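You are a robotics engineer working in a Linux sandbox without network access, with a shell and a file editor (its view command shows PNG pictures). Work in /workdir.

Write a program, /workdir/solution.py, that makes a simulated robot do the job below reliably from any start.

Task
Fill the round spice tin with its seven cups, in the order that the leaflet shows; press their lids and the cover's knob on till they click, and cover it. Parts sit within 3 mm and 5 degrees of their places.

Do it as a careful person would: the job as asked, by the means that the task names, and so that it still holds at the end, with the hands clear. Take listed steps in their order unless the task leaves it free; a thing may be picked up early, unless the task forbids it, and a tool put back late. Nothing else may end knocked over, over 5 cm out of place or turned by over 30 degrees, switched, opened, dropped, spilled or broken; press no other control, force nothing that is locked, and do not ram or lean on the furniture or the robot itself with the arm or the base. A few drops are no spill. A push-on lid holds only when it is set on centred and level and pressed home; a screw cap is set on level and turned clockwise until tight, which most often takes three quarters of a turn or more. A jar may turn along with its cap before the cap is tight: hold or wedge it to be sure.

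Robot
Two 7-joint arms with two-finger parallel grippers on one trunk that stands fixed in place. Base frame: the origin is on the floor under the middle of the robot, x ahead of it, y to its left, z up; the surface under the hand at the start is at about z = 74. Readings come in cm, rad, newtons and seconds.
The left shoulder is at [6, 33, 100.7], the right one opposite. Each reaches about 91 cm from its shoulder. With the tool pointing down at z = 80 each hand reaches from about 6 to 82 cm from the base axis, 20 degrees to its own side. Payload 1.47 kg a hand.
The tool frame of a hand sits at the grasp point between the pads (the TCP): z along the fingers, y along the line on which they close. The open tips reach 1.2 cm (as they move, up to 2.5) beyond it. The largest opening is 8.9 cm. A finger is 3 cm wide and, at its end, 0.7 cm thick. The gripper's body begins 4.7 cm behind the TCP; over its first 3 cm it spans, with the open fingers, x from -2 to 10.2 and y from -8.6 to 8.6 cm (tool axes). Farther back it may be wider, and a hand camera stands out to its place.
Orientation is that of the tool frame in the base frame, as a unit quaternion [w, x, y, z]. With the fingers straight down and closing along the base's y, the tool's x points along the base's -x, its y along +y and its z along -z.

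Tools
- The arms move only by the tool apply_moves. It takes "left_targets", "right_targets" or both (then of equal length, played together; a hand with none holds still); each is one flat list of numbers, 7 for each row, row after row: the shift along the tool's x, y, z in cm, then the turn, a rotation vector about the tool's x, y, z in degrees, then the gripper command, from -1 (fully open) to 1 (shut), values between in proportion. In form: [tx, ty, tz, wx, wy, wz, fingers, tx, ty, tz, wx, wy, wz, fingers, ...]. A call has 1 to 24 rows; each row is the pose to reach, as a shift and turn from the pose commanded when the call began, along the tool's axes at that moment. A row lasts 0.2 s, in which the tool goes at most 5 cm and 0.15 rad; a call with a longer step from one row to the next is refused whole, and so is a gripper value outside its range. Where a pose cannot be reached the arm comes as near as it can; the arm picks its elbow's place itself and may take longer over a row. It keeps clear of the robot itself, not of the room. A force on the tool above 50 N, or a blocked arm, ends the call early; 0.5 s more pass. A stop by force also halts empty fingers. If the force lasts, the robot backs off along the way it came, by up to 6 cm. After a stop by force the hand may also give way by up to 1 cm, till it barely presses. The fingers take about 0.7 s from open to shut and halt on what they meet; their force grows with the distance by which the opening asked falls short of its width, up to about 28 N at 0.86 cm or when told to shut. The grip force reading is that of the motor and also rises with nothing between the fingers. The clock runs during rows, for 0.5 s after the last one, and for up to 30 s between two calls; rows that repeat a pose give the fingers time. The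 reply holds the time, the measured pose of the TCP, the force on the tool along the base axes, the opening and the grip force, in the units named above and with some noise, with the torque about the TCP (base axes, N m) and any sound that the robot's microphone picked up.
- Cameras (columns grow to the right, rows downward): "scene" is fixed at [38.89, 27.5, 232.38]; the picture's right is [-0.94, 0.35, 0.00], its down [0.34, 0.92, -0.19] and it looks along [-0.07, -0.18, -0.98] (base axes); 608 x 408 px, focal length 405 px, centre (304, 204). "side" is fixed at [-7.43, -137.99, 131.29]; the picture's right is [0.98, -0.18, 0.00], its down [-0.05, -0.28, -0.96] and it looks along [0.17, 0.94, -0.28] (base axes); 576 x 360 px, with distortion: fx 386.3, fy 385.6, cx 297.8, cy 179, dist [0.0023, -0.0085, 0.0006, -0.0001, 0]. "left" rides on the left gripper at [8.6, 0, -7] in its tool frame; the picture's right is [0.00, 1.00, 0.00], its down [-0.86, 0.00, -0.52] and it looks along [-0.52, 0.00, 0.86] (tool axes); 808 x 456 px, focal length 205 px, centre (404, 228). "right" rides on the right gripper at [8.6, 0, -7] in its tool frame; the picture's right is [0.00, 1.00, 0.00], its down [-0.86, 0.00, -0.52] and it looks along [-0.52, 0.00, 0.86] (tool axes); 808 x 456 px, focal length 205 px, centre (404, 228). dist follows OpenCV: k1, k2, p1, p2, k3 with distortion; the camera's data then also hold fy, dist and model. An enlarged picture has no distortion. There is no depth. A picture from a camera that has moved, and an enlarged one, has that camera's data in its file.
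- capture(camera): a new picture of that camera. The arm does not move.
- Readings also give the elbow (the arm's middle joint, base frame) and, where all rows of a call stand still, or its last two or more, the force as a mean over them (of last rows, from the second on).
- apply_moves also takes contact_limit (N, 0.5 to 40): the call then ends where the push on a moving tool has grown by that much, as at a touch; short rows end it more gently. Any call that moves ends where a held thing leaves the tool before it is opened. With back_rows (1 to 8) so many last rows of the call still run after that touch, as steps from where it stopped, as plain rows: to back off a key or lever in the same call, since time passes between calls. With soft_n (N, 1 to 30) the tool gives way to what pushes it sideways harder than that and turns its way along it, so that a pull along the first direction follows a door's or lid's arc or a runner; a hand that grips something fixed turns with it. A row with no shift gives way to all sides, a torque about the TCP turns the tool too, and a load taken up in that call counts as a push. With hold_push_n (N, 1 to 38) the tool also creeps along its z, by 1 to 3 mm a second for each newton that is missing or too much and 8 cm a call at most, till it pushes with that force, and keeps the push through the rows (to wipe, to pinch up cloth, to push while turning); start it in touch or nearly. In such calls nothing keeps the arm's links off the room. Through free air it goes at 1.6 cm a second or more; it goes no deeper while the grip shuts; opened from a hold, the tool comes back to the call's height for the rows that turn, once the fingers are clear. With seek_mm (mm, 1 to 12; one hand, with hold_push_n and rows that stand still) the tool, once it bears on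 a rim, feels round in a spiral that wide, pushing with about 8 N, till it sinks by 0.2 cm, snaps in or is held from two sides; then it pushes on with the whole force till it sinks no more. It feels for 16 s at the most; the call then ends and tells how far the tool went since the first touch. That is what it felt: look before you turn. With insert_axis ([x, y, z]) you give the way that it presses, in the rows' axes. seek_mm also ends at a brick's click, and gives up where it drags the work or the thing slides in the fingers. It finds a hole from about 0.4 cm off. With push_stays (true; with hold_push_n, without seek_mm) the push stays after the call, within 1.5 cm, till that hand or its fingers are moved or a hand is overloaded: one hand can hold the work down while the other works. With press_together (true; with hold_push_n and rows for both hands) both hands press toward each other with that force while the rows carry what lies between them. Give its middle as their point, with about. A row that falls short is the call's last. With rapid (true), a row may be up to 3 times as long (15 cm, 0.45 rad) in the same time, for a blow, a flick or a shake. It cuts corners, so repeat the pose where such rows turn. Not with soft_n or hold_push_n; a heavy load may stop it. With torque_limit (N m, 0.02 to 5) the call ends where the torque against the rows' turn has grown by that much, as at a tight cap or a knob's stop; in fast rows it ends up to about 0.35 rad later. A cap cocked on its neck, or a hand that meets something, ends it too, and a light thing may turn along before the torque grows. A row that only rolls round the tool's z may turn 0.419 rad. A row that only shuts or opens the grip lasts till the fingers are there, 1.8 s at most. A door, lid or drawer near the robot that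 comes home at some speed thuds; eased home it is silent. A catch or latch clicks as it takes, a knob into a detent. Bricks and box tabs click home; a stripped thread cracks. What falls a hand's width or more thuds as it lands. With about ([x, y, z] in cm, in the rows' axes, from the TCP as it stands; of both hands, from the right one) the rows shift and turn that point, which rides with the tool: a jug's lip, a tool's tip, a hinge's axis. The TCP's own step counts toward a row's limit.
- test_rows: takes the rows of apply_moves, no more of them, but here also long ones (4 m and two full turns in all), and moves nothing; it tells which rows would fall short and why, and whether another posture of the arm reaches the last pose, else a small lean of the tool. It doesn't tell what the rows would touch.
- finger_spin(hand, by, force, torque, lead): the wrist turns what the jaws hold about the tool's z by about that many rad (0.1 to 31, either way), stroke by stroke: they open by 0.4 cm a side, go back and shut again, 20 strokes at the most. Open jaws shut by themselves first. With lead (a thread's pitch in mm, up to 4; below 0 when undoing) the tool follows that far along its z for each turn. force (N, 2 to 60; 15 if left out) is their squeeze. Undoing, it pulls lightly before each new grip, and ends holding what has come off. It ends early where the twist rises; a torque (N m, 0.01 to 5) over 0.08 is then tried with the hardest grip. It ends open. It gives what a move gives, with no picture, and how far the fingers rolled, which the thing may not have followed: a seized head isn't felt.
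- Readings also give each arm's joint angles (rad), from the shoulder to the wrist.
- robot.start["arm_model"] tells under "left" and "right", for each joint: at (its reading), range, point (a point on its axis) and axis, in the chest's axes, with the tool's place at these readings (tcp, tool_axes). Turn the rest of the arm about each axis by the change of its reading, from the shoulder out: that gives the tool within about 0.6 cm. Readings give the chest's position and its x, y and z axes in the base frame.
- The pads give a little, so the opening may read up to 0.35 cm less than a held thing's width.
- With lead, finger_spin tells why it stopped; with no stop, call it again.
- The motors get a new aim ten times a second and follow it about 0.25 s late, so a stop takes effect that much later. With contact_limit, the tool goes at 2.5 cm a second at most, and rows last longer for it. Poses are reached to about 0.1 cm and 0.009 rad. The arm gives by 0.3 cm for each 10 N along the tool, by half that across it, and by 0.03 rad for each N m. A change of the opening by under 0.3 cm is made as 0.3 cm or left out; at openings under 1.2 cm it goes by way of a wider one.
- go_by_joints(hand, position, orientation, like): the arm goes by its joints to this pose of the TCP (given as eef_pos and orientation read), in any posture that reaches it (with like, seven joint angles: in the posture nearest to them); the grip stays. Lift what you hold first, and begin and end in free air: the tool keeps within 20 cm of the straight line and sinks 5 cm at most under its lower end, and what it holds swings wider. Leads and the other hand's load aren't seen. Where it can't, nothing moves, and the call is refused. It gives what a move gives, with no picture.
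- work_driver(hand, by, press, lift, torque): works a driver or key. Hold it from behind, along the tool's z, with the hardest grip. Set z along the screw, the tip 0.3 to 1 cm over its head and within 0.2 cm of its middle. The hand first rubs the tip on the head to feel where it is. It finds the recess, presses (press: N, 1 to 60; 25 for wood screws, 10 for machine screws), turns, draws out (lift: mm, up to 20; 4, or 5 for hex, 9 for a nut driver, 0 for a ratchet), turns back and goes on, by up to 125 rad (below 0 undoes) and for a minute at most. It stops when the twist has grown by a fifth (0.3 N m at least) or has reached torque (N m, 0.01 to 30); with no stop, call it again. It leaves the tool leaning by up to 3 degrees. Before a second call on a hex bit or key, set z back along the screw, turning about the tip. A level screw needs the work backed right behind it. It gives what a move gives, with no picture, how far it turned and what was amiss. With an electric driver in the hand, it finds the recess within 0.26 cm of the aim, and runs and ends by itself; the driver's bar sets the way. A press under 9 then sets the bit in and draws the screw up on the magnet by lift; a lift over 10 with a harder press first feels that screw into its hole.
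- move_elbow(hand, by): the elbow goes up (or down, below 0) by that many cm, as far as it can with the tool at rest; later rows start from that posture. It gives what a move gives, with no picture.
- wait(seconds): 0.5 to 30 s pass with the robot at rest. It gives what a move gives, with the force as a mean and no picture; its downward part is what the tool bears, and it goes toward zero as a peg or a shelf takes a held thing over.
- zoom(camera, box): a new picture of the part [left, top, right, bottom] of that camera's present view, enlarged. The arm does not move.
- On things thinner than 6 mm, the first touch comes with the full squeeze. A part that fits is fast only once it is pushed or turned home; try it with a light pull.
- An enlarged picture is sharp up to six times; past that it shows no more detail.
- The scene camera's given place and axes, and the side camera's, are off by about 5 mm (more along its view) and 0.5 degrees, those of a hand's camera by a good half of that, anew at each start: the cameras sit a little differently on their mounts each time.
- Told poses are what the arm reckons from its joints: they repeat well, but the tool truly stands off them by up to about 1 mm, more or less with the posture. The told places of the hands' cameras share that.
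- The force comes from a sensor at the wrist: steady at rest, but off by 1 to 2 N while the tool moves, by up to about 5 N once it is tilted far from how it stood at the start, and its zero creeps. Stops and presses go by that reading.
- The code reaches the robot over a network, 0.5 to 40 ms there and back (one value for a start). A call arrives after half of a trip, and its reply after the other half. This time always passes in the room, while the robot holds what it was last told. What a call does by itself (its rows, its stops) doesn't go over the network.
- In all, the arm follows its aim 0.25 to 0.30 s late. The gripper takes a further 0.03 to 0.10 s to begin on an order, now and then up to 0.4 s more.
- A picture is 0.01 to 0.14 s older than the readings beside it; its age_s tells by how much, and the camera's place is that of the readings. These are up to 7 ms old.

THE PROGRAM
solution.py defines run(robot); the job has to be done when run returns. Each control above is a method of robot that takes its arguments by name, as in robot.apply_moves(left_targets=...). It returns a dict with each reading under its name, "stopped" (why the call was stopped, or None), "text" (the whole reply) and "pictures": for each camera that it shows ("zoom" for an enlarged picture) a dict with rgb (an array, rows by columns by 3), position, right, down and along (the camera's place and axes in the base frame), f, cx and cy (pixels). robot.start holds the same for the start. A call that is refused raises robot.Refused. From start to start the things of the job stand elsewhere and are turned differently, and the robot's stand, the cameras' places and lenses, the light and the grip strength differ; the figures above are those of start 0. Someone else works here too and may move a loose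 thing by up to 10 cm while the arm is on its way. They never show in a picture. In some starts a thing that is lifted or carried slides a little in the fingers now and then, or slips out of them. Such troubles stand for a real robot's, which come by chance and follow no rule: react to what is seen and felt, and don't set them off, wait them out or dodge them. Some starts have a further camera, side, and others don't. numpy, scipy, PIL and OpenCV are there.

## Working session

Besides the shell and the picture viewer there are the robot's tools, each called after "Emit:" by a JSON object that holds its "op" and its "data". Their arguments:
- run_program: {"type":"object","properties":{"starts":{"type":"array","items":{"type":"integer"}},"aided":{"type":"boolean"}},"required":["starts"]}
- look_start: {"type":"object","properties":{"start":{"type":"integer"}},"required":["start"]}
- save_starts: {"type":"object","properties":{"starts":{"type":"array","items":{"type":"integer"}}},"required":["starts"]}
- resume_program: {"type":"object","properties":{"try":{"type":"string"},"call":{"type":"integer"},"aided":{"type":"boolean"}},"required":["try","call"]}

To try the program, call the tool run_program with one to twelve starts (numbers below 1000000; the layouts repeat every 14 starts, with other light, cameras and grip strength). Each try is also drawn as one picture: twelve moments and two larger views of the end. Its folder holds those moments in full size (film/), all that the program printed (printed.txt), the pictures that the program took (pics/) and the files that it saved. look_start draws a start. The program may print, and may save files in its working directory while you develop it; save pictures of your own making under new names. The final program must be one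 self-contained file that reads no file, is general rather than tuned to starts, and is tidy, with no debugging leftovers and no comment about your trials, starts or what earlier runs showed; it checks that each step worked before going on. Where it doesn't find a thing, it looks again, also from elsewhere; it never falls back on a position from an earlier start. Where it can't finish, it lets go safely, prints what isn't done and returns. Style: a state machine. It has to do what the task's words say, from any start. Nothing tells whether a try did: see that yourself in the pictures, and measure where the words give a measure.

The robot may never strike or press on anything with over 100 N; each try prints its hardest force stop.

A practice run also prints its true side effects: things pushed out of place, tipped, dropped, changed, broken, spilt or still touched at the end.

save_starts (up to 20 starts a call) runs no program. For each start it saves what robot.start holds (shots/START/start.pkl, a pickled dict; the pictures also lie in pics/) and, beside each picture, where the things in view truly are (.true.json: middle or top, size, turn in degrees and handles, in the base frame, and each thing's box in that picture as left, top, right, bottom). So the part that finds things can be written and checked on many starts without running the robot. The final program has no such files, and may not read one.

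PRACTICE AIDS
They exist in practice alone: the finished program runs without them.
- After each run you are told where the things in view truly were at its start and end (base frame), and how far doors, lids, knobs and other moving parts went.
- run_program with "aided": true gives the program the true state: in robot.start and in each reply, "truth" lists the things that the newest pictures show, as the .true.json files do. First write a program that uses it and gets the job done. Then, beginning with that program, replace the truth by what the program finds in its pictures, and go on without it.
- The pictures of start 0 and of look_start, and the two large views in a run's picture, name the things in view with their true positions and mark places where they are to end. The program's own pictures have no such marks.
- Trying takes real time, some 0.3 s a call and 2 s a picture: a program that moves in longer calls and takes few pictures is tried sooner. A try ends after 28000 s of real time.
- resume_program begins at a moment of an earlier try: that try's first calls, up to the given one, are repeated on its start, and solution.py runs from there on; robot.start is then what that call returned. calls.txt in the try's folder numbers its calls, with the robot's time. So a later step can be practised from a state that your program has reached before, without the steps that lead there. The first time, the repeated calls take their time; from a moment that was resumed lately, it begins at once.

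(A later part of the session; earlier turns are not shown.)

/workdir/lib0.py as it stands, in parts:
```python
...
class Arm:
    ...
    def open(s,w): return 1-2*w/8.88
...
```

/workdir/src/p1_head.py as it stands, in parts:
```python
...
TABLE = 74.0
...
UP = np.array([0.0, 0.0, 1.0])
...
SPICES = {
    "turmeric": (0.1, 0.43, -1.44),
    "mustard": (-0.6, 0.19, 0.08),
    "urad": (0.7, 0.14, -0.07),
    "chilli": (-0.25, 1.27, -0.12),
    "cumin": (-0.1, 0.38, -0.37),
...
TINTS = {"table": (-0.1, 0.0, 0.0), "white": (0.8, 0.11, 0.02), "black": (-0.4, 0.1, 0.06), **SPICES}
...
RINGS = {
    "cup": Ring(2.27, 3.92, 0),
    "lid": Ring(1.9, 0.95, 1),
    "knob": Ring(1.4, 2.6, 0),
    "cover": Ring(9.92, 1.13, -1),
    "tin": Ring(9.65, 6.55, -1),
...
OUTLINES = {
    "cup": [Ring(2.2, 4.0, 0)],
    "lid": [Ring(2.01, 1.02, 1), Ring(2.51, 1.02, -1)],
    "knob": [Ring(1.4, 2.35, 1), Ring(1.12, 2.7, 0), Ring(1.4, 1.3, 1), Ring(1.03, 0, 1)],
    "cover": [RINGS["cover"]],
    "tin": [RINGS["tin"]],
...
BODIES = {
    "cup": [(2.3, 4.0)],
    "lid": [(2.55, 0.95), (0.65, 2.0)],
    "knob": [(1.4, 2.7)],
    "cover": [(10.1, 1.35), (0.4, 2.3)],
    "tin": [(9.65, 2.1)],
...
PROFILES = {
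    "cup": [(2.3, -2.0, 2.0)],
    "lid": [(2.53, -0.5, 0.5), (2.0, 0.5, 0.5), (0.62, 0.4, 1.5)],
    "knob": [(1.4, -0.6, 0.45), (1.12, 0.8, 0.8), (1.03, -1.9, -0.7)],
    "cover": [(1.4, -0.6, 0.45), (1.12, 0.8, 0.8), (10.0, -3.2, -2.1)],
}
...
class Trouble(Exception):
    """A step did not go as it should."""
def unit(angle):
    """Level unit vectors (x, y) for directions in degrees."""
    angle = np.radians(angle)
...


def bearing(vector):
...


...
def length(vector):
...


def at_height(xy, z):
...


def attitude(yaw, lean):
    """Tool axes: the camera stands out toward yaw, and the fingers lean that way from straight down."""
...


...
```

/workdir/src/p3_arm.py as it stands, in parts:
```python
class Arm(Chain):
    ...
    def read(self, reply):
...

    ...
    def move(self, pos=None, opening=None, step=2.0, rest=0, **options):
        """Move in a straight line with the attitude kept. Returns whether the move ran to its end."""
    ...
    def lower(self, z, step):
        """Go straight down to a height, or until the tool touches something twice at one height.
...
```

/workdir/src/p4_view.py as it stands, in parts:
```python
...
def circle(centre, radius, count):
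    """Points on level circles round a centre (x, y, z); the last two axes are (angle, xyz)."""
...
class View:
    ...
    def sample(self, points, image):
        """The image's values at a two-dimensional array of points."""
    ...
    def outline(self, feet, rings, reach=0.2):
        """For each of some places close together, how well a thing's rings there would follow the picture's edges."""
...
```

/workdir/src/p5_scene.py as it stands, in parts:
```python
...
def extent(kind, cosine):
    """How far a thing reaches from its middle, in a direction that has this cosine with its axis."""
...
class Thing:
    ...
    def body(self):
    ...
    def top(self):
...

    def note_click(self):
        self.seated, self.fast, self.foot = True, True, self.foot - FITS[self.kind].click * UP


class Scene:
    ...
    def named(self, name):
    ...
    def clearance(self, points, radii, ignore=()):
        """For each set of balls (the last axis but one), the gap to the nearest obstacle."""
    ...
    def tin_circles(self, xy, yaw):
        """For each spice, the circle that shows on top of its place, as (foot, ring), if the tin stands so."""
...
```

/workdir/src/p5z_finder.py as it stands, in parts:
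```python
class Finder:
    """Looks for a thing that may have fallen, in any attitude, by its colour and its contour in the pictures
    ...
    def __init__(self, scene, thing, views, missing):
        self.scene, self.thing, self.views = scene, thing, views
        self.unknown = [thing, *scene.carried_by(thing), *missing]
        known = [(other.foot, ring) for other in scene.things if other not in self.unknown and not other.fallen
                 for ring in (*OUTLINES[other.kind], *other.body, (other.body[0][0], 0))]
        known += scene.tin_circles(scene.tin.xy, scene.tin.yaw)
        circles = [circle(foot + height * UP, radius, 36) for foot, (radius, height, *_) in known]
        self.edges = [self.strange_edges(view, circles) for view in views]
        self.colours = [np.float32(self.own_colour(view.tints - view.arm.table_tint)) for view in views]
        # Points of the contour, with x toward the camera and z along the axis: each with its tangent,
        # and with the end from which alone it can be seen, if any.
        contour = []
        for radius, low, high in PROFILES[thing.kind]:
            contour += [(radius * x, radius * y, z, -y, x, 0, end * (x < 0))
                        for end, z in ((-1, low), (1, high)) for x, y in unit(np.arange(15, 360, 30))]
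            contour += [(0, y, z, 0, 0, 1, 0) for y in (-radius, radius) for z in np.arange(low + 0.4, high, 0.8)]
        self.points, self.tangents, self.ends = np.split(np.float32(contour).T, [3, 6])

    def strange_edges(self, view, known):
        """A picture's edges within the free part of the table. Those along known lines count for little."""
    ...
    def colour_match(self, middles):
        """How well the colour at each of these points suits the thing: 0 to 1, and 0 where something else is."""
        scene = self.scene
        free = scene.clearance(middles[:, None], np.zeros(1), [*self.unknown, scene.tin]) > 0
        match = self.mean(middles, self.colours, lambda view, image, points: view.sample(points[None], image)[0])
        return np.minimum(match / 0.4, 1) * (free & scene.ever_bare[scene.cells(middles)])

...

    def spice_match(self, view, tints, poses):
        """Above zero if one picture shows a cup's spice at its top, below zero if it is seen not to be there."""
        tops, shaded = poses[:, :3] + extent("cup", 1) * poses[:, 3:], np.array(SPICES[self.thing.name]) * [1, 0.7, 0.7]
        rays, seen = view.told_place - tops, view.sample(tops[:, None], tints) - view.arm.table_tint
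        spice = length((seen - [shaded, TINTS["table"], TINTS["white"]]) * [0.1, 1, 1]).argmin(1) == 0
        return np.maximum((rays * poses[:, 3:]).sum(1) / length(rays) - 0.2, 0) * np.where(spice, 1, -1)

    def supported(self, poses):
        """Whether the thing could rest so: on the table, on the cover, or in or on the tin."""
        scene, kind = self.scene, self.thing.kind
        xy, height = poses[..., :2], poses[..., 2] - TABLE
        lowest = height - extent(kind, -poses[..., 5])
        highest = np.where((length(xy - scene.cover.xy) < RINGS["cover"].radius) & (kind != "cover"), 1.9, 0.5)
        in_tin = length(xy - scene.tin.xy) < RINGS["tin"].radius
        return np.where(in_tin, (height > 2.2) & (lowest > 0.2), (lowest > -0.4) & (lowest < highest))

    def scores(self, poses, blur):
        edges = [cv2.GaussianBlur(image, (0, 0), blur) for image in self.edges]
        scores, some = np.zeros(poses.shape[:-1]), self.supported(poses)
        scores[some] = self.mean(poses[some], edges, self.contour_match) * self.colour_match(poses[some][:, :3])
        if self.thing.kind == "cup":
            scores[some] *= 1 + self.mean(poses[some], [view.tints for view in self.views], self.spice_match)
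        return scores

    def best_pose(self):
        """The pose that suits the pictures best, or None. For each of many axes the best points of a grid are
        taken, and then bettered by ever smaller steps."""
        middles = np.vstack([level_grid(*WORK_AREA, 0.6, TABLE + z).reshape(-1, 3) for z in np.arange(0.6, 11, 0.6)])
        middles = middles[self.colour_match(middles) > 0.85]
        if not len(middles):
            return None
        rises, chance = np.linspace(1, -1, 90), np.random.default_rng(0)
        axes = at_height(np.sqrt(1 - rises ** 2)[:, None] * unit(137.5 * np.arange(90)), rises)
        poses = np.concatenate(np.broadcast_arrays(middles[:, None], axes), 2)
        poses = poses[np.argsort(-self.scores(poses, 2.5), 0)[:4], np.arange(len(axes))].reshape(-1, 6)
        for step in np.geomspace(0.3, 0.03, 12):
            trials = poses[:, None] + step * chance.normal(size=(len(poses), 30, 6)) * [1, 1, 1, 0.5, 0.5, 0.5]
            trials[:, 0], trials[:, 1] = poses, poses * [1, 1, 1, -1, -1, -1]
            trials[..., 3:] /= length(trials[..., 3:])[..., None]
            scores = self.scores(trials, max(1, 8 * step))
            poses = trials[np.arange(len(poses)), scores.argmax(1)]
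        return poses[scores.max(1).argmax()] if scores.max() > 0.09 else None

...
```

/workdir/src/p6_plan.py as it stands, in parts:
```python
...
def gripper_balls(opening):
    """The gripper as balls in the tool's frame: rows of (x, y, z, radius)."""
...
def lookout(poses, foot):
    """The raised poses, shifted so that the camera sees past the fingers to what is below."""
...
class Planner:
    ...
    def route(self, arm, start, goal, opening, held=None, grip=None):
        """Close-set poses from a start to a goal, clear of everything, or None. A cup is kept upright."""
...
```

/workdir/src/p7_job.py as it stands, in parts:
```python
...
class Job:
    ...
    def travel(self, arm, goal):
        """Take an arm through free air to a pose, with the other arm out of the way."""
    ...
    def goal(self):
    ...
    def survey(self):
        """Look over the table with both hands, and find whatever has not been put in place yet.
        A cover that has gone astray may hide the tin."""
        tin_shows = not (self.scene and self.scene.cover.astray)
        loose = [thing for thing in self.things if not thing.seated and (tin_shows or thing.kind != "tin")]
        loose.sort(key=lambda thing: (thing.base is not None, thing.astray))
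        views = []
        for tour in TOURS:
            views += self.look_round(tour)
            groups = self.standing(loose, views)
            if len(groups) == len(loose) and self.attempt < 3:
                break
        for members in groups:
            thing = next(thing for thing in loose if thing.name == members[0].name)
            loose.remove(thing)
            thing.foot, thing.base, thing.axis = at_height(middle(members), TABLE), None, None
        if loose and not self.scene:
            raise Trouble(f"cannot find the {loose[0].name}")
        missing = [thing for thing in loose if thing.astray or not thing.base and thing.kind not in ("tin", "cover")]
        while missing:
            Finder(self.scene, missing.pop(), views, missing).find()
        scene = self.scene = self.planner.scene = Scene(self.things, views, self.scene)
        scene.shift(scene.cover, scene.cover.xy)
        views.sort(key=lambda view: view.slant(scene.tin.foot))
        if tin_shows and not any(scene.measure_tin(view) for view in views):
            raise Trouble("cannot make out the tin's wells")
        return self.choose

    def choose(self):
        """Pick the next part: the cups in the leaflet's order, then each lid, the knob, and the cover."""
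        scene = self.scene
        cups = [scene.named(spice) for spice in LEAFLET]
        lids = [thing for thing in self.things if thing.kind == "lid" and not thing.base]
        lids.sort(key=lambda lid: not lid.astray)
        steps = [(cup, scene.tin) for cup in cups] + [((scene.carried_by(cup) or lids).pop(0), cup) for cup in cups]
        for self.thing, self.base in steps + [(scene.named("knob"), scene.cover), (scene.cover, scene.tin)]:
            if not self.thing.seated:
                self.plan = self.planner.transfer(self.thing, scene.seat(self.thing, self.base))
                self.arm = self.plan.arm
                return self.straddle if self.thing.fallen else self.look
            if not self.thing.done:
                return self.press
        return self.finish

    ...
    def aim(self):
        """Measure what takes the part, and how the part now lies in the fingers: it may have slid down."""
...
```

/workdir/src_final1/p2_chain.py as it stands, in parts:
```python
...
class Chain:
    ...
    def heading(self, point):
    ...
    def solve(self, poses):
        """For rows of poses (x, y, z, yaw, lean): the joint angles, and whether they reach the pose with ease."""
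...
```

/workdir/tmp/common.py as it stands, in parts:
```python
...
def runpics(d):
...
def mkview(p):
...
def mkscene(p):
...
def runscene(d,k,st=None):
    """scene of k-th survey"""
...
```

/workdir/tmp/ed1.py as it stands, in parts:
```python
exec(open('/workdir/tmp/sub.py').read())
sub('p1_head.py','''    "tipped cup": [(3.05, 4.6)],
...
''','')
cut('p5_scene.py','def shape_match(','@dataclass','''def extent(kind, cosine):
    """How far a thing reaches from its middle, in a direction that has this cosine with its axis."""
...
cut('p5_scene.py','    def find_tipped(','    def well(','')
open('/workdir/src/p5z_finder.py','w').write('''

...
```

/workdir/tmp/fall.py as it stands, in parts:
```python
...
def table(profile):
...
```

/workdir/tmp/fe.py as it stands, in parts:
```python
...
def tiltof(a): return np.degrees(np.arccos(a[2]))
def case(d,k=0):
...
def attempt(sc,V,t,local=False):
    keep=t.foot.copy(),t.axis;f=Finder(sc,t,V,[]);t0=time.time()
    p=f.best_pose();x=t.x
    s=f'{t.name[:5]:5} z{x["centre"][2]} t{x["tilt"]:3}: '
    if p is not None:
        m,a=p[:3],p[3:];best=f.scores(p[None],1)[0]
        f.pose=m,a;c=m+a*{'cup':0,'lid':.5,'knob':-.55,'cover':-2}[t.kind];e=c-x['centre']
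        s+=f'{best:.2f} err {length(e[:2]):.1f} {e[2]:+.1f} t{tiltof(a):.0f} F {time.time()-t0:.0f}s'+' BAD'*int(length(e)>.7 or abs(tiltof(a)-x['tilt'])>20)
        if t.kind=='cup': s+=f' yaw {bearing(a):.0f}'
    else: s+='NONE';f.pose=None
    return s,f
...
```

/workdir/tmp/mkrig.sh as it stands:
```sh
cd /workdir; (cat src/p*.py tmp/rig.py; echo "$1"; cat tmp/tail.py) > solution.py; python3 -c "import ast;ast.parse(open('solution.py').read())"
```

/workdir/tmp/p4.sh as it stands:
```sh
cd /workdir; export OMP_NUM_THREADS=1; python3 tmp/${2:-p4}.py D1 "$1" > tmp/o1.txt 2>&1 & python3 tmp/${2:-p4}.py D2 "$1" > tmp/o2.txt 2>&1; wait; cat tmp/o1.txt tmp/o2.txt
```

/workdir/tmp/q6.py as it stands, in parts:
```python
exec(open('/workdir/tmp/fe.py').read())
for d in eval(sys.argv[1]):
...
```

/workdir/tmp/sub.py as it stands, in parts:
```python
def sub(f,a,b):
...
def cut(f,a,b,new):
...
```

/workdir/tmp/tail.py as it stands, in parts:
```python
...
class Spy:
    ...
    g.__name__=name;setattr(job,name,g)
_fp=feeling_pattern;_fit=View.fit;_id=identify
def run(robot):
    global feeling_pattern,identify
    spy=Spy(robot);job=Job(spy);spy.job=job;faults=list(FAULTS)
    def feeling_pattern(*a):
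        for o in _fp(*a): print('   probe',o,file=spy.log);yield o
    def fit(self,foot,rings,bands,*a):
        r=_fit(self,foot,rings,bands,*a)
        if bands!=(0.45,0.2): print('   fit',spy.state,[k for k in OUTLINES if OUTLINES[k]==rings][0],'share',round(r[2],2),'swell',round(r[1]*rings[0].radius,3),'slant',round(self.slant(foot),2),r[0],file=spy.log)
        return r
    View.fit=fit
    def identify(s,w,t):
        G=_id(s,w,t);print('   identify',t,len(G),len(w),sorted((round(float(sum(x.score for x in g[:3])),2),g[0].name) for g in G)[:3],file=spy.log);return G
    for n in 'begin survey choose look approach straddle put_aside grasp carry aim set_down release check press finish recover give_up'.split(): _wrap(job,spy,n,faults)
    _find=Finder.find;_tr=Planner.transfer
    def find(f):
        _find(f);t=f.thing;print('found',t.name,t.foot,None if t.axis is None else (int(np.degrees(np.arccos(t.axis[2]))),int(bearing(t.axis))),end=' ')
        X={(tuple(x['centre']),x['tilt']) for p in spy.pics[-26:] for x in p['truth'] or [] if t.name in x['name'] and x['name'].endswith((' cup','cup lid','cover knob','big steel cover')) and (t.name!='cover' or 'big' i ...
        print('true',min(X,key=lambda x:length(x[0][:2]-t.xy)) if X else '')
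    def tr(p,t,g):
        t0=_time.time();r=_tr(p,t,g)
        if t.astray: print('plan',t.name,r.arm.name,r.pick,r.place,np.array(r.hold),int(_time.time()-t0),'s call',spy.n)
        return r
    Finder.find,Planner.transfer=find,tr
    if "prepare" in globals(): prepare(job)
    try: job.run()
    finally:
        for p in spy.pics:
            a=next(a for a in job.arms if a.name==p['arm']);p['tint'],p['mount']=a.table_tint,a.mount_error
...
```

View /workdir/tmp/a.png

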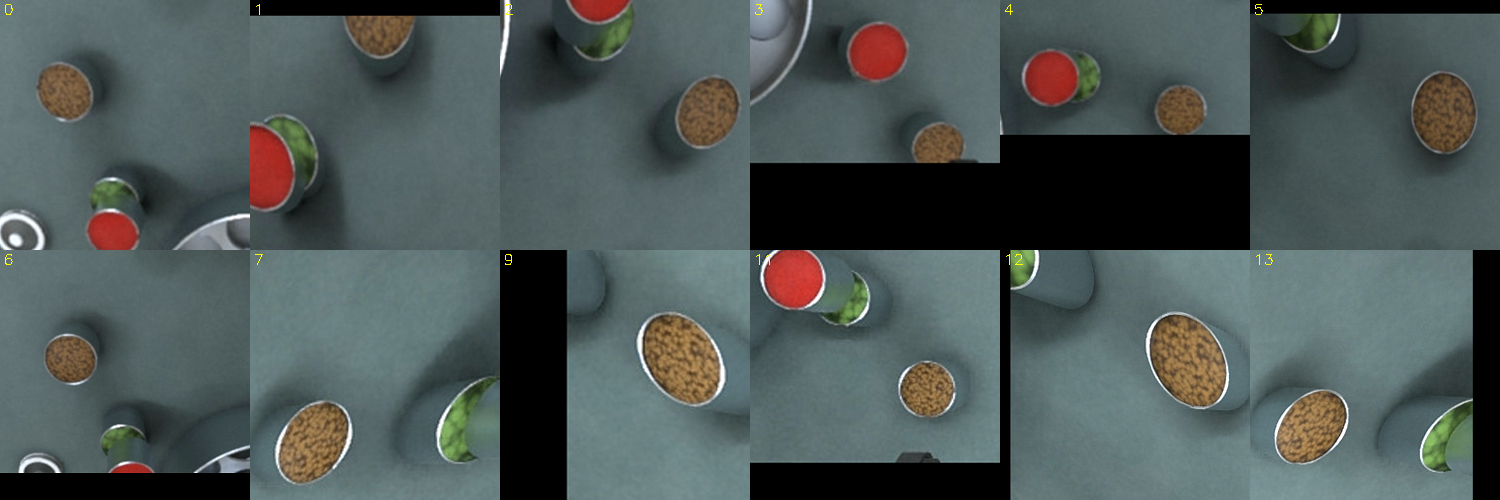

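```bash
cd /workdir; cat > tmp/ed2.py <<'EOF'
exec(open('/workdir/tmp/sub.py').read())
sub('p5_scene.py','''    def note_click(self):''','''    def lines(self):
        """Points on the circles that make up its outline."""
        rings = [*OUTLINES[self.kind], *BODIES[self.kind], (BODIES[self.kind][0][0], 0)]
        points = np.array([circle(height * UP, radius, 36) for radius, height, *_ in rings])
        if self.fallen:
            angles = [bearing(self.axis), np.degrees(np.arccos(self.axis[2]))]
            turn = Rotation.from_euler("ZY", angles, degrees=True).as_matrix()
            points = (points - extent(self.kind, -1) * UP) @ turn.T + extent(self.kind, -self.axis[2]) * UP
        return self.foot + points

    def note_click(self):''')
cut('p5z_finder.py','        self.unknown = [thing','        self.colours =','''        self.unknown = [other for other in scene.things if other in missing or other.base in missing]
        known = [line for other in scene.things if other not in self.unknown for line in other.lines()]
        known += [circle(foot + ring.height * UP, ring.radius, 36)
                  for foot, ring in scene.tin_circles(scene.tin.xy, scene.tin.yaw)]
        self.edges = [self.strange_edges(view, known) for view in views]
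''')
sub('p5z_finder.py','''        scene = self.scene
        free = scene.clearance(middles[:, None], np.zeros(1), [*self.unknown, scene.tin]) > 0
''','''        scene, least = self.scene, PROFILES[self.thing.kind][0][2] - 0.8
        free = scene.clearance(middles[:, None], np.zeros(1), [*self.unknown, scene.tin]) > least
''')
cut('p5z_finder.py','    def supported(self','    def scores(self','''    def supported(self, poses):
        """Whether the thing could rest so: on the table, on another thing, or in the tin."""
        xy, height = poses[..., :2], poses[..., 2] - TABLE
        lowest, support = height - extent(self.thing.kind, -poses[..., 5]), 0.0
        for other in self.scene.things:
            if other is not self.thing:
                below = length(xy - other.xy) < other.body[0][0] + 1
                support = np.maximum(support, below * (other.top[2] - TABLE))
        in_tin = length(xy - self.scene.tin.xy) < RINGS["tin"].radius
        return np.where(in_tin, (height > 2.2) & (lowest > 0.2), (lowest > -0.4) & (lowest < support + 0.5))

''')
sub('p5z_finder.py','''"""The pose that suits the pictures best, or None. For each of many axes the best points of a grid are
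        taken, and then bettered by ever smaller steps."""''','''"""The best score and its pose. For each of many axes the best points of a grid are taken, and then
        bettered by ever smaller steps."""''')
sub('p5z_finder.py','            return None\n','            return 0.0, None\n')
cut('p5z_finder.py','        return poses[scores.max(1).argmax()] if',None,'''        return scores.max(), poses[scores.max(1).argmax()]


def find_astray(scene, missing, views):
    """Note where and how these things lie. The surest find goes first, so that no other thing is taken for it.
    A cup in a well is half hidden, so its tilt is less sure."""
    while missing:
        finds = [(*Finder(scene, thing, views, missing).best_pose(), thing) for thing in missing]
        score, pose, thing = max(finds, key=lambda find: find[0])
        if score < 0.1:
            raise Trouble(f"cannot find the {thing.name}")
        missing.remove(thing)
        kind, centre, axis = thing.kind, pose[:3], pose[3:]
        foot = centre - extent(kind, -axis[2]) * UP
        on_table = foot[2] < TABLE + 0.5 and length(foot[:2] - scene.tin.xy) > RINGS["tin"].radius
        if np.degrees(np.arccos(axis[2])) < (18 if kind == "cup" and not on_table else 9):
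            foot, axis = centre + extent(kind, 1) * (axis - UP) - extent(kind, -1) * UP, None
        thing.foot, thing.axis = at_height(foot, TABLE) if on_table else foot, axis
''')
cut('p7_job.py','        missing = [thing for','        scene = self.scene = self.planner','''        missing = [thing for thing in loose if thing.astray or not thing.base and thing.kind not in ("tin", "cover")]
        find_astray(self.scene, missing, views)
''')
s=open('/workdir/tmp/tail.py').read()
i=s.index('    _find=Finder.find');j=s.index('    def tr(')
s=s[:i]+'''    _tr=Planner.transfer
    def find_astray(sc,m,v):
        M=list(m);_fa(sc,m,v)
        for t in M:
            X={(tuple(x['centre']),x['tilt']) for p in spy.pics[-26:] for x in p['truth'] or [] if t.name in x['name'] and x['name'].endswith((' cup','cup lid','cover knob','big steel cover')) and (t.name!='cover' or 'big' in x['name'])}
            print('found',t.name,t.foot.round(1),None if t.axis is None else (int(np.degrees(np.arccos(t.axis[2]))),int(bearing(t.axis))),'true',*(min(X,key=lambda x:length(x[0][:2]-t.xy)) if X else ''))
'''+s[j:]
s=s.replace("Finder.find,Planner.transfer=find,tr","Planner.transfer=tr").replace("global feeling_pattern,identify","global feeling_pattern,identify,find_astray").replace("_id=identify","_id=identify;_fa=find_astray")
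s=s.replace("print('plan',t.name,r.arm.name,r.pick,r.place,np.array(r.hold),int(_time.time()-t0),'s call',spy.n)","print(' plan',spy.n,r.arm.name[0],r.pick[3:].round(),r.place[4],np.array(r.hold)[[0,1,3]].round(1))")
open('/workdir/tmp/tail.py','w').write(s)
s=open('/workdir/tmp/fe.py').read()
s=s.replace("Finder(sc,t,V,[])","Finder(sc,t,V,[t])").replace("p=f.best_pose();","p=f.best_pose()[1];")
open('/workdir/tmp/fe.py','w').write(s)
EOF
python3 tmp/ed2.py
cat > tmp/q1.py <<'EOF'
exec(open('/workdir/tmp/fe.py').read())
if sys.argv[1]=='D1':
    d='044_start510';P=runpics(d);Q=[p for p in P if 130<p['call']<=204];V=[mkview(p) for p in Q];sc,_,_=runscene(d,0);s2=mkscene(Q[0]);sc.things,sc.tin,sc.cover=s2.things,s2.tin,s2.cover
    M=[sc.named('chilli'),sc.named('cardamom')];find_astray(sc,list(M),V)
    for t in M: print(t.name,t.foot,t.axis)
for d in {'D1':['043_start9','043_start11'],'D2':['043_start1','043_start5']}[sys.argv[1]]:
    sc,V=case(d);M=[t for t in sc.things[1:] if t.odd];find_astray(sc,list(M),V);print(d)
    for t in M: print('  ',t.name,t.foot,t.fallen and int(tiltof(t.axis)),'   ',t.x['centre'],t.x['tilt'],flush=True)
EOF
time sh tmp/p4.sh "" q1
```

```text
chilli [63.55 16.51 78.03] None
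cardamom [61.43 30.59 76.99] [-0.08 -0.3   0.95]
043_start9
   lid [69.83 -3.75 74.  ] 177     [66.4, 15.4, 78.9] 20
   lid [66.57 15.65 77.04] 24     [57.6, 8.5, 78.9] 141
   lid [57.53  8.23 77.26] 141     [69.8, -3.7, 75.0] 180
   knob [47.31 36.52 74.  ] 153     [57.7, 14.4, 78.6] 118
043_start11
   lid [ 62.1  -12.56  74.  ] 153     [64.7, 10.0, 79.4] 0
   lid [64.69  9.91 78.4 ] False     [65.8, 3.8, 80.5] 29
   lid [65.99  3.59 78.41] 29     [61.9, -12.4, 75.1] 152
   knob [42.26 37.46 74.  ] 146     [62.0, 5.3, 78.7] 56
043_start1
   lid [ 75.42 -22.13  74.  ] 177     [75.4, -22.1, 75.0] 180
   lid [74.13 -2.83 78.55] False     [73.0, 4.2, 78.6] 100
   lid [ 75.32 -22.09  74.  ] 178     [74.2, -2.8, 79.6] 0
   knob [63.61 -1.01 77.46] 55     [63.5, -0.5, 79.1] 54
043_start5
   lid [76.44 -9.68 74.  ] 177     [67.7, 17.9, 78.3] 116
   lid [59.01 15.66 78.45] False     [76.4, -9.8, 75.0] 180
   lid [50.67 34.5  74.  ] 9     [59.0, 15.5, 79.4] 0
   knob [58.67 21.15 76.97] 11     [58.7, 21.0, 78.4] 9
real	6m48.449s
user	12m11.831s
sys	0m14.624s
```

```bash
cd /workdir; cat > tmp/ed2.py <<'EOF'
exec(open('/workdir/tmp/sub.py').read())
sub('p5z_finder.py','PROFILES[self.thing.kind][0][2] - 0.8','1.2 if self.thing.kind == "cup" else 0.0')
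cut('p5z_finder.py','    def spice_match','    def supported','''    def spice_match(self, view, tints, poses):
        """Above zero if one picture shows a cup's own spice at its top, below zero if it shows steel there,
        which is bright or mirrors the table."""
        tops, own = poses[:, :3] + extent("cup", 1) * poses[:, 3:], np.array(SPICES[self.thing.name])
        rays, seen = view.told_place - tops, view.sample(tops[:, None], tints) - view.arm.table_tint
        palette = [own, own * [1, 0.65, 0.65], TINTS["table"], TINTS["white"], *SPICES.values()]
        votes = np.r_[1, 1, -1, -1, np.zeros(len(SPICES))][length((seen - palette) * [0.1, 1, 1]).argmin(1)]
        return votes * np.maximum((rays * poses[:, 3:]).sum(1) / length(rays) - 0.2, 0)

''')
sub('p7_job.py','lids.sort(key=lambda lid: not lid.astray)','lids.sort(key=lambda lid: -lid.top[2] if lid.astray else 0)')
EOF
python3 tmp/ed2.py
cat > tmp/rig.py <<'EOF'


# ---- test rig: drops parts on purpose, one at a time
_Job=Job
class Job(_Job):
    def __init__(s,robot):
        super().__init__(robot);st=robot.start
        s.rng=r=np.random.default_rng(int(st['pictures']['scene']['rgb'].astype(np.int64).sum()))
        s.drops=SCENARIO(r);print('scenario',s.drops)
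    def count(s): return sum(t.done for t in s.things)-1
    def choose(s):
        if not s.drops and s.count()>s.last and STOP: return s.finish
        return super().choose()
    def drop(s,extra=1.0):
        s.last=s.count();print('DROP',s.thing.name,s.drops.pop(s.last),'call',s.robot.n)
        s.arm.move(opening=s.arm.width+extra);s.arm.move(s.arm.aim+2.5*UP);raise Trouble('rig')
    def set_down(s):
        how=s.drops.get(s.count())
        if not how or how[0]!='seat': return super().set_down()
        arm=s.arm;seated=s.goal()-attitude(arm.yaw,arm.lean)@s.grip
        arm.move(at_height(seated[:2]+how[2]*unit(s.rng.uniform(0,360)),arm.aim[2]));arm.lower(min(arm.aim[2],seated[2]+how[1]),.3);s.drop()
    def carry(s):
        how=s.drops.get(s.count());arm,r,sc=s.arm,s.rng,s.scene
        if not how or how[0]=='seat': return super().carry()
        a,b=arm.pose,lookout(s.plan.place,s.goal())
        for k in range(60):
            p=a+(b-a)*(r.uniform(0,.15) if how[0]=='start' else r.uniform(.2,.8) if how[0]=='way' else 1)
            p[:2]+=r.normal(0,1+.05*k,2);p[4]=min(a[4]+how[1]*(1-k/100),78);p[2]+=how[2]
            if how[1]>20: p[3]=arm.heading(p)+r.uniform(-40,40)
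            if s.planner.route(arm,a,p,arm.width,s.thing,s.grip) is not None and s.planner.route(arm,p+[0,0,2.5,0,0],arm.rest_pose,7) is not None and s.planner.clearance(arm,p[None],arm.solve(p)[0],gripper_balls(7))[0]>.6:
                s.travel(arm,p);s.drop(5.5 if how[1]>60 and s.thing.kind=='lid' else 1.5)
        print('cannot',s.drops.pop(s.count()));return super().carry()
def scenC(r):
    def one(kind):
        w=str(r.choice(['start','start','way','end','end','seat']))
        if w=='seat': return w,round(r.uniform(2.5,6),1),round(r.uniform(0,.6),1)
        return w,int(r.choice({'cup':[0,25,50,80],'lid':[0,25,80,80],'knob':[0,30,80],'cover':[0,0,10]}[kind])),0 if kind!='lid' else 2
    D={int(i):one('cup') for i in r.choice(7,2,replace=False)};D.update({int(i)+7:one('lid') for i in r.choice(7,2,replace=False)})
    D[14]=one('knob');D[15]=one('cover');return dict(sorted(D.items()))
EOF
sh tmp/mkrig.sh "SCENARIO=scenC;STOP=False"; (sh tmp/p4.sh "" q5 > tmp/o3.txt 2>&1 &)
```

```text
(no output)
```

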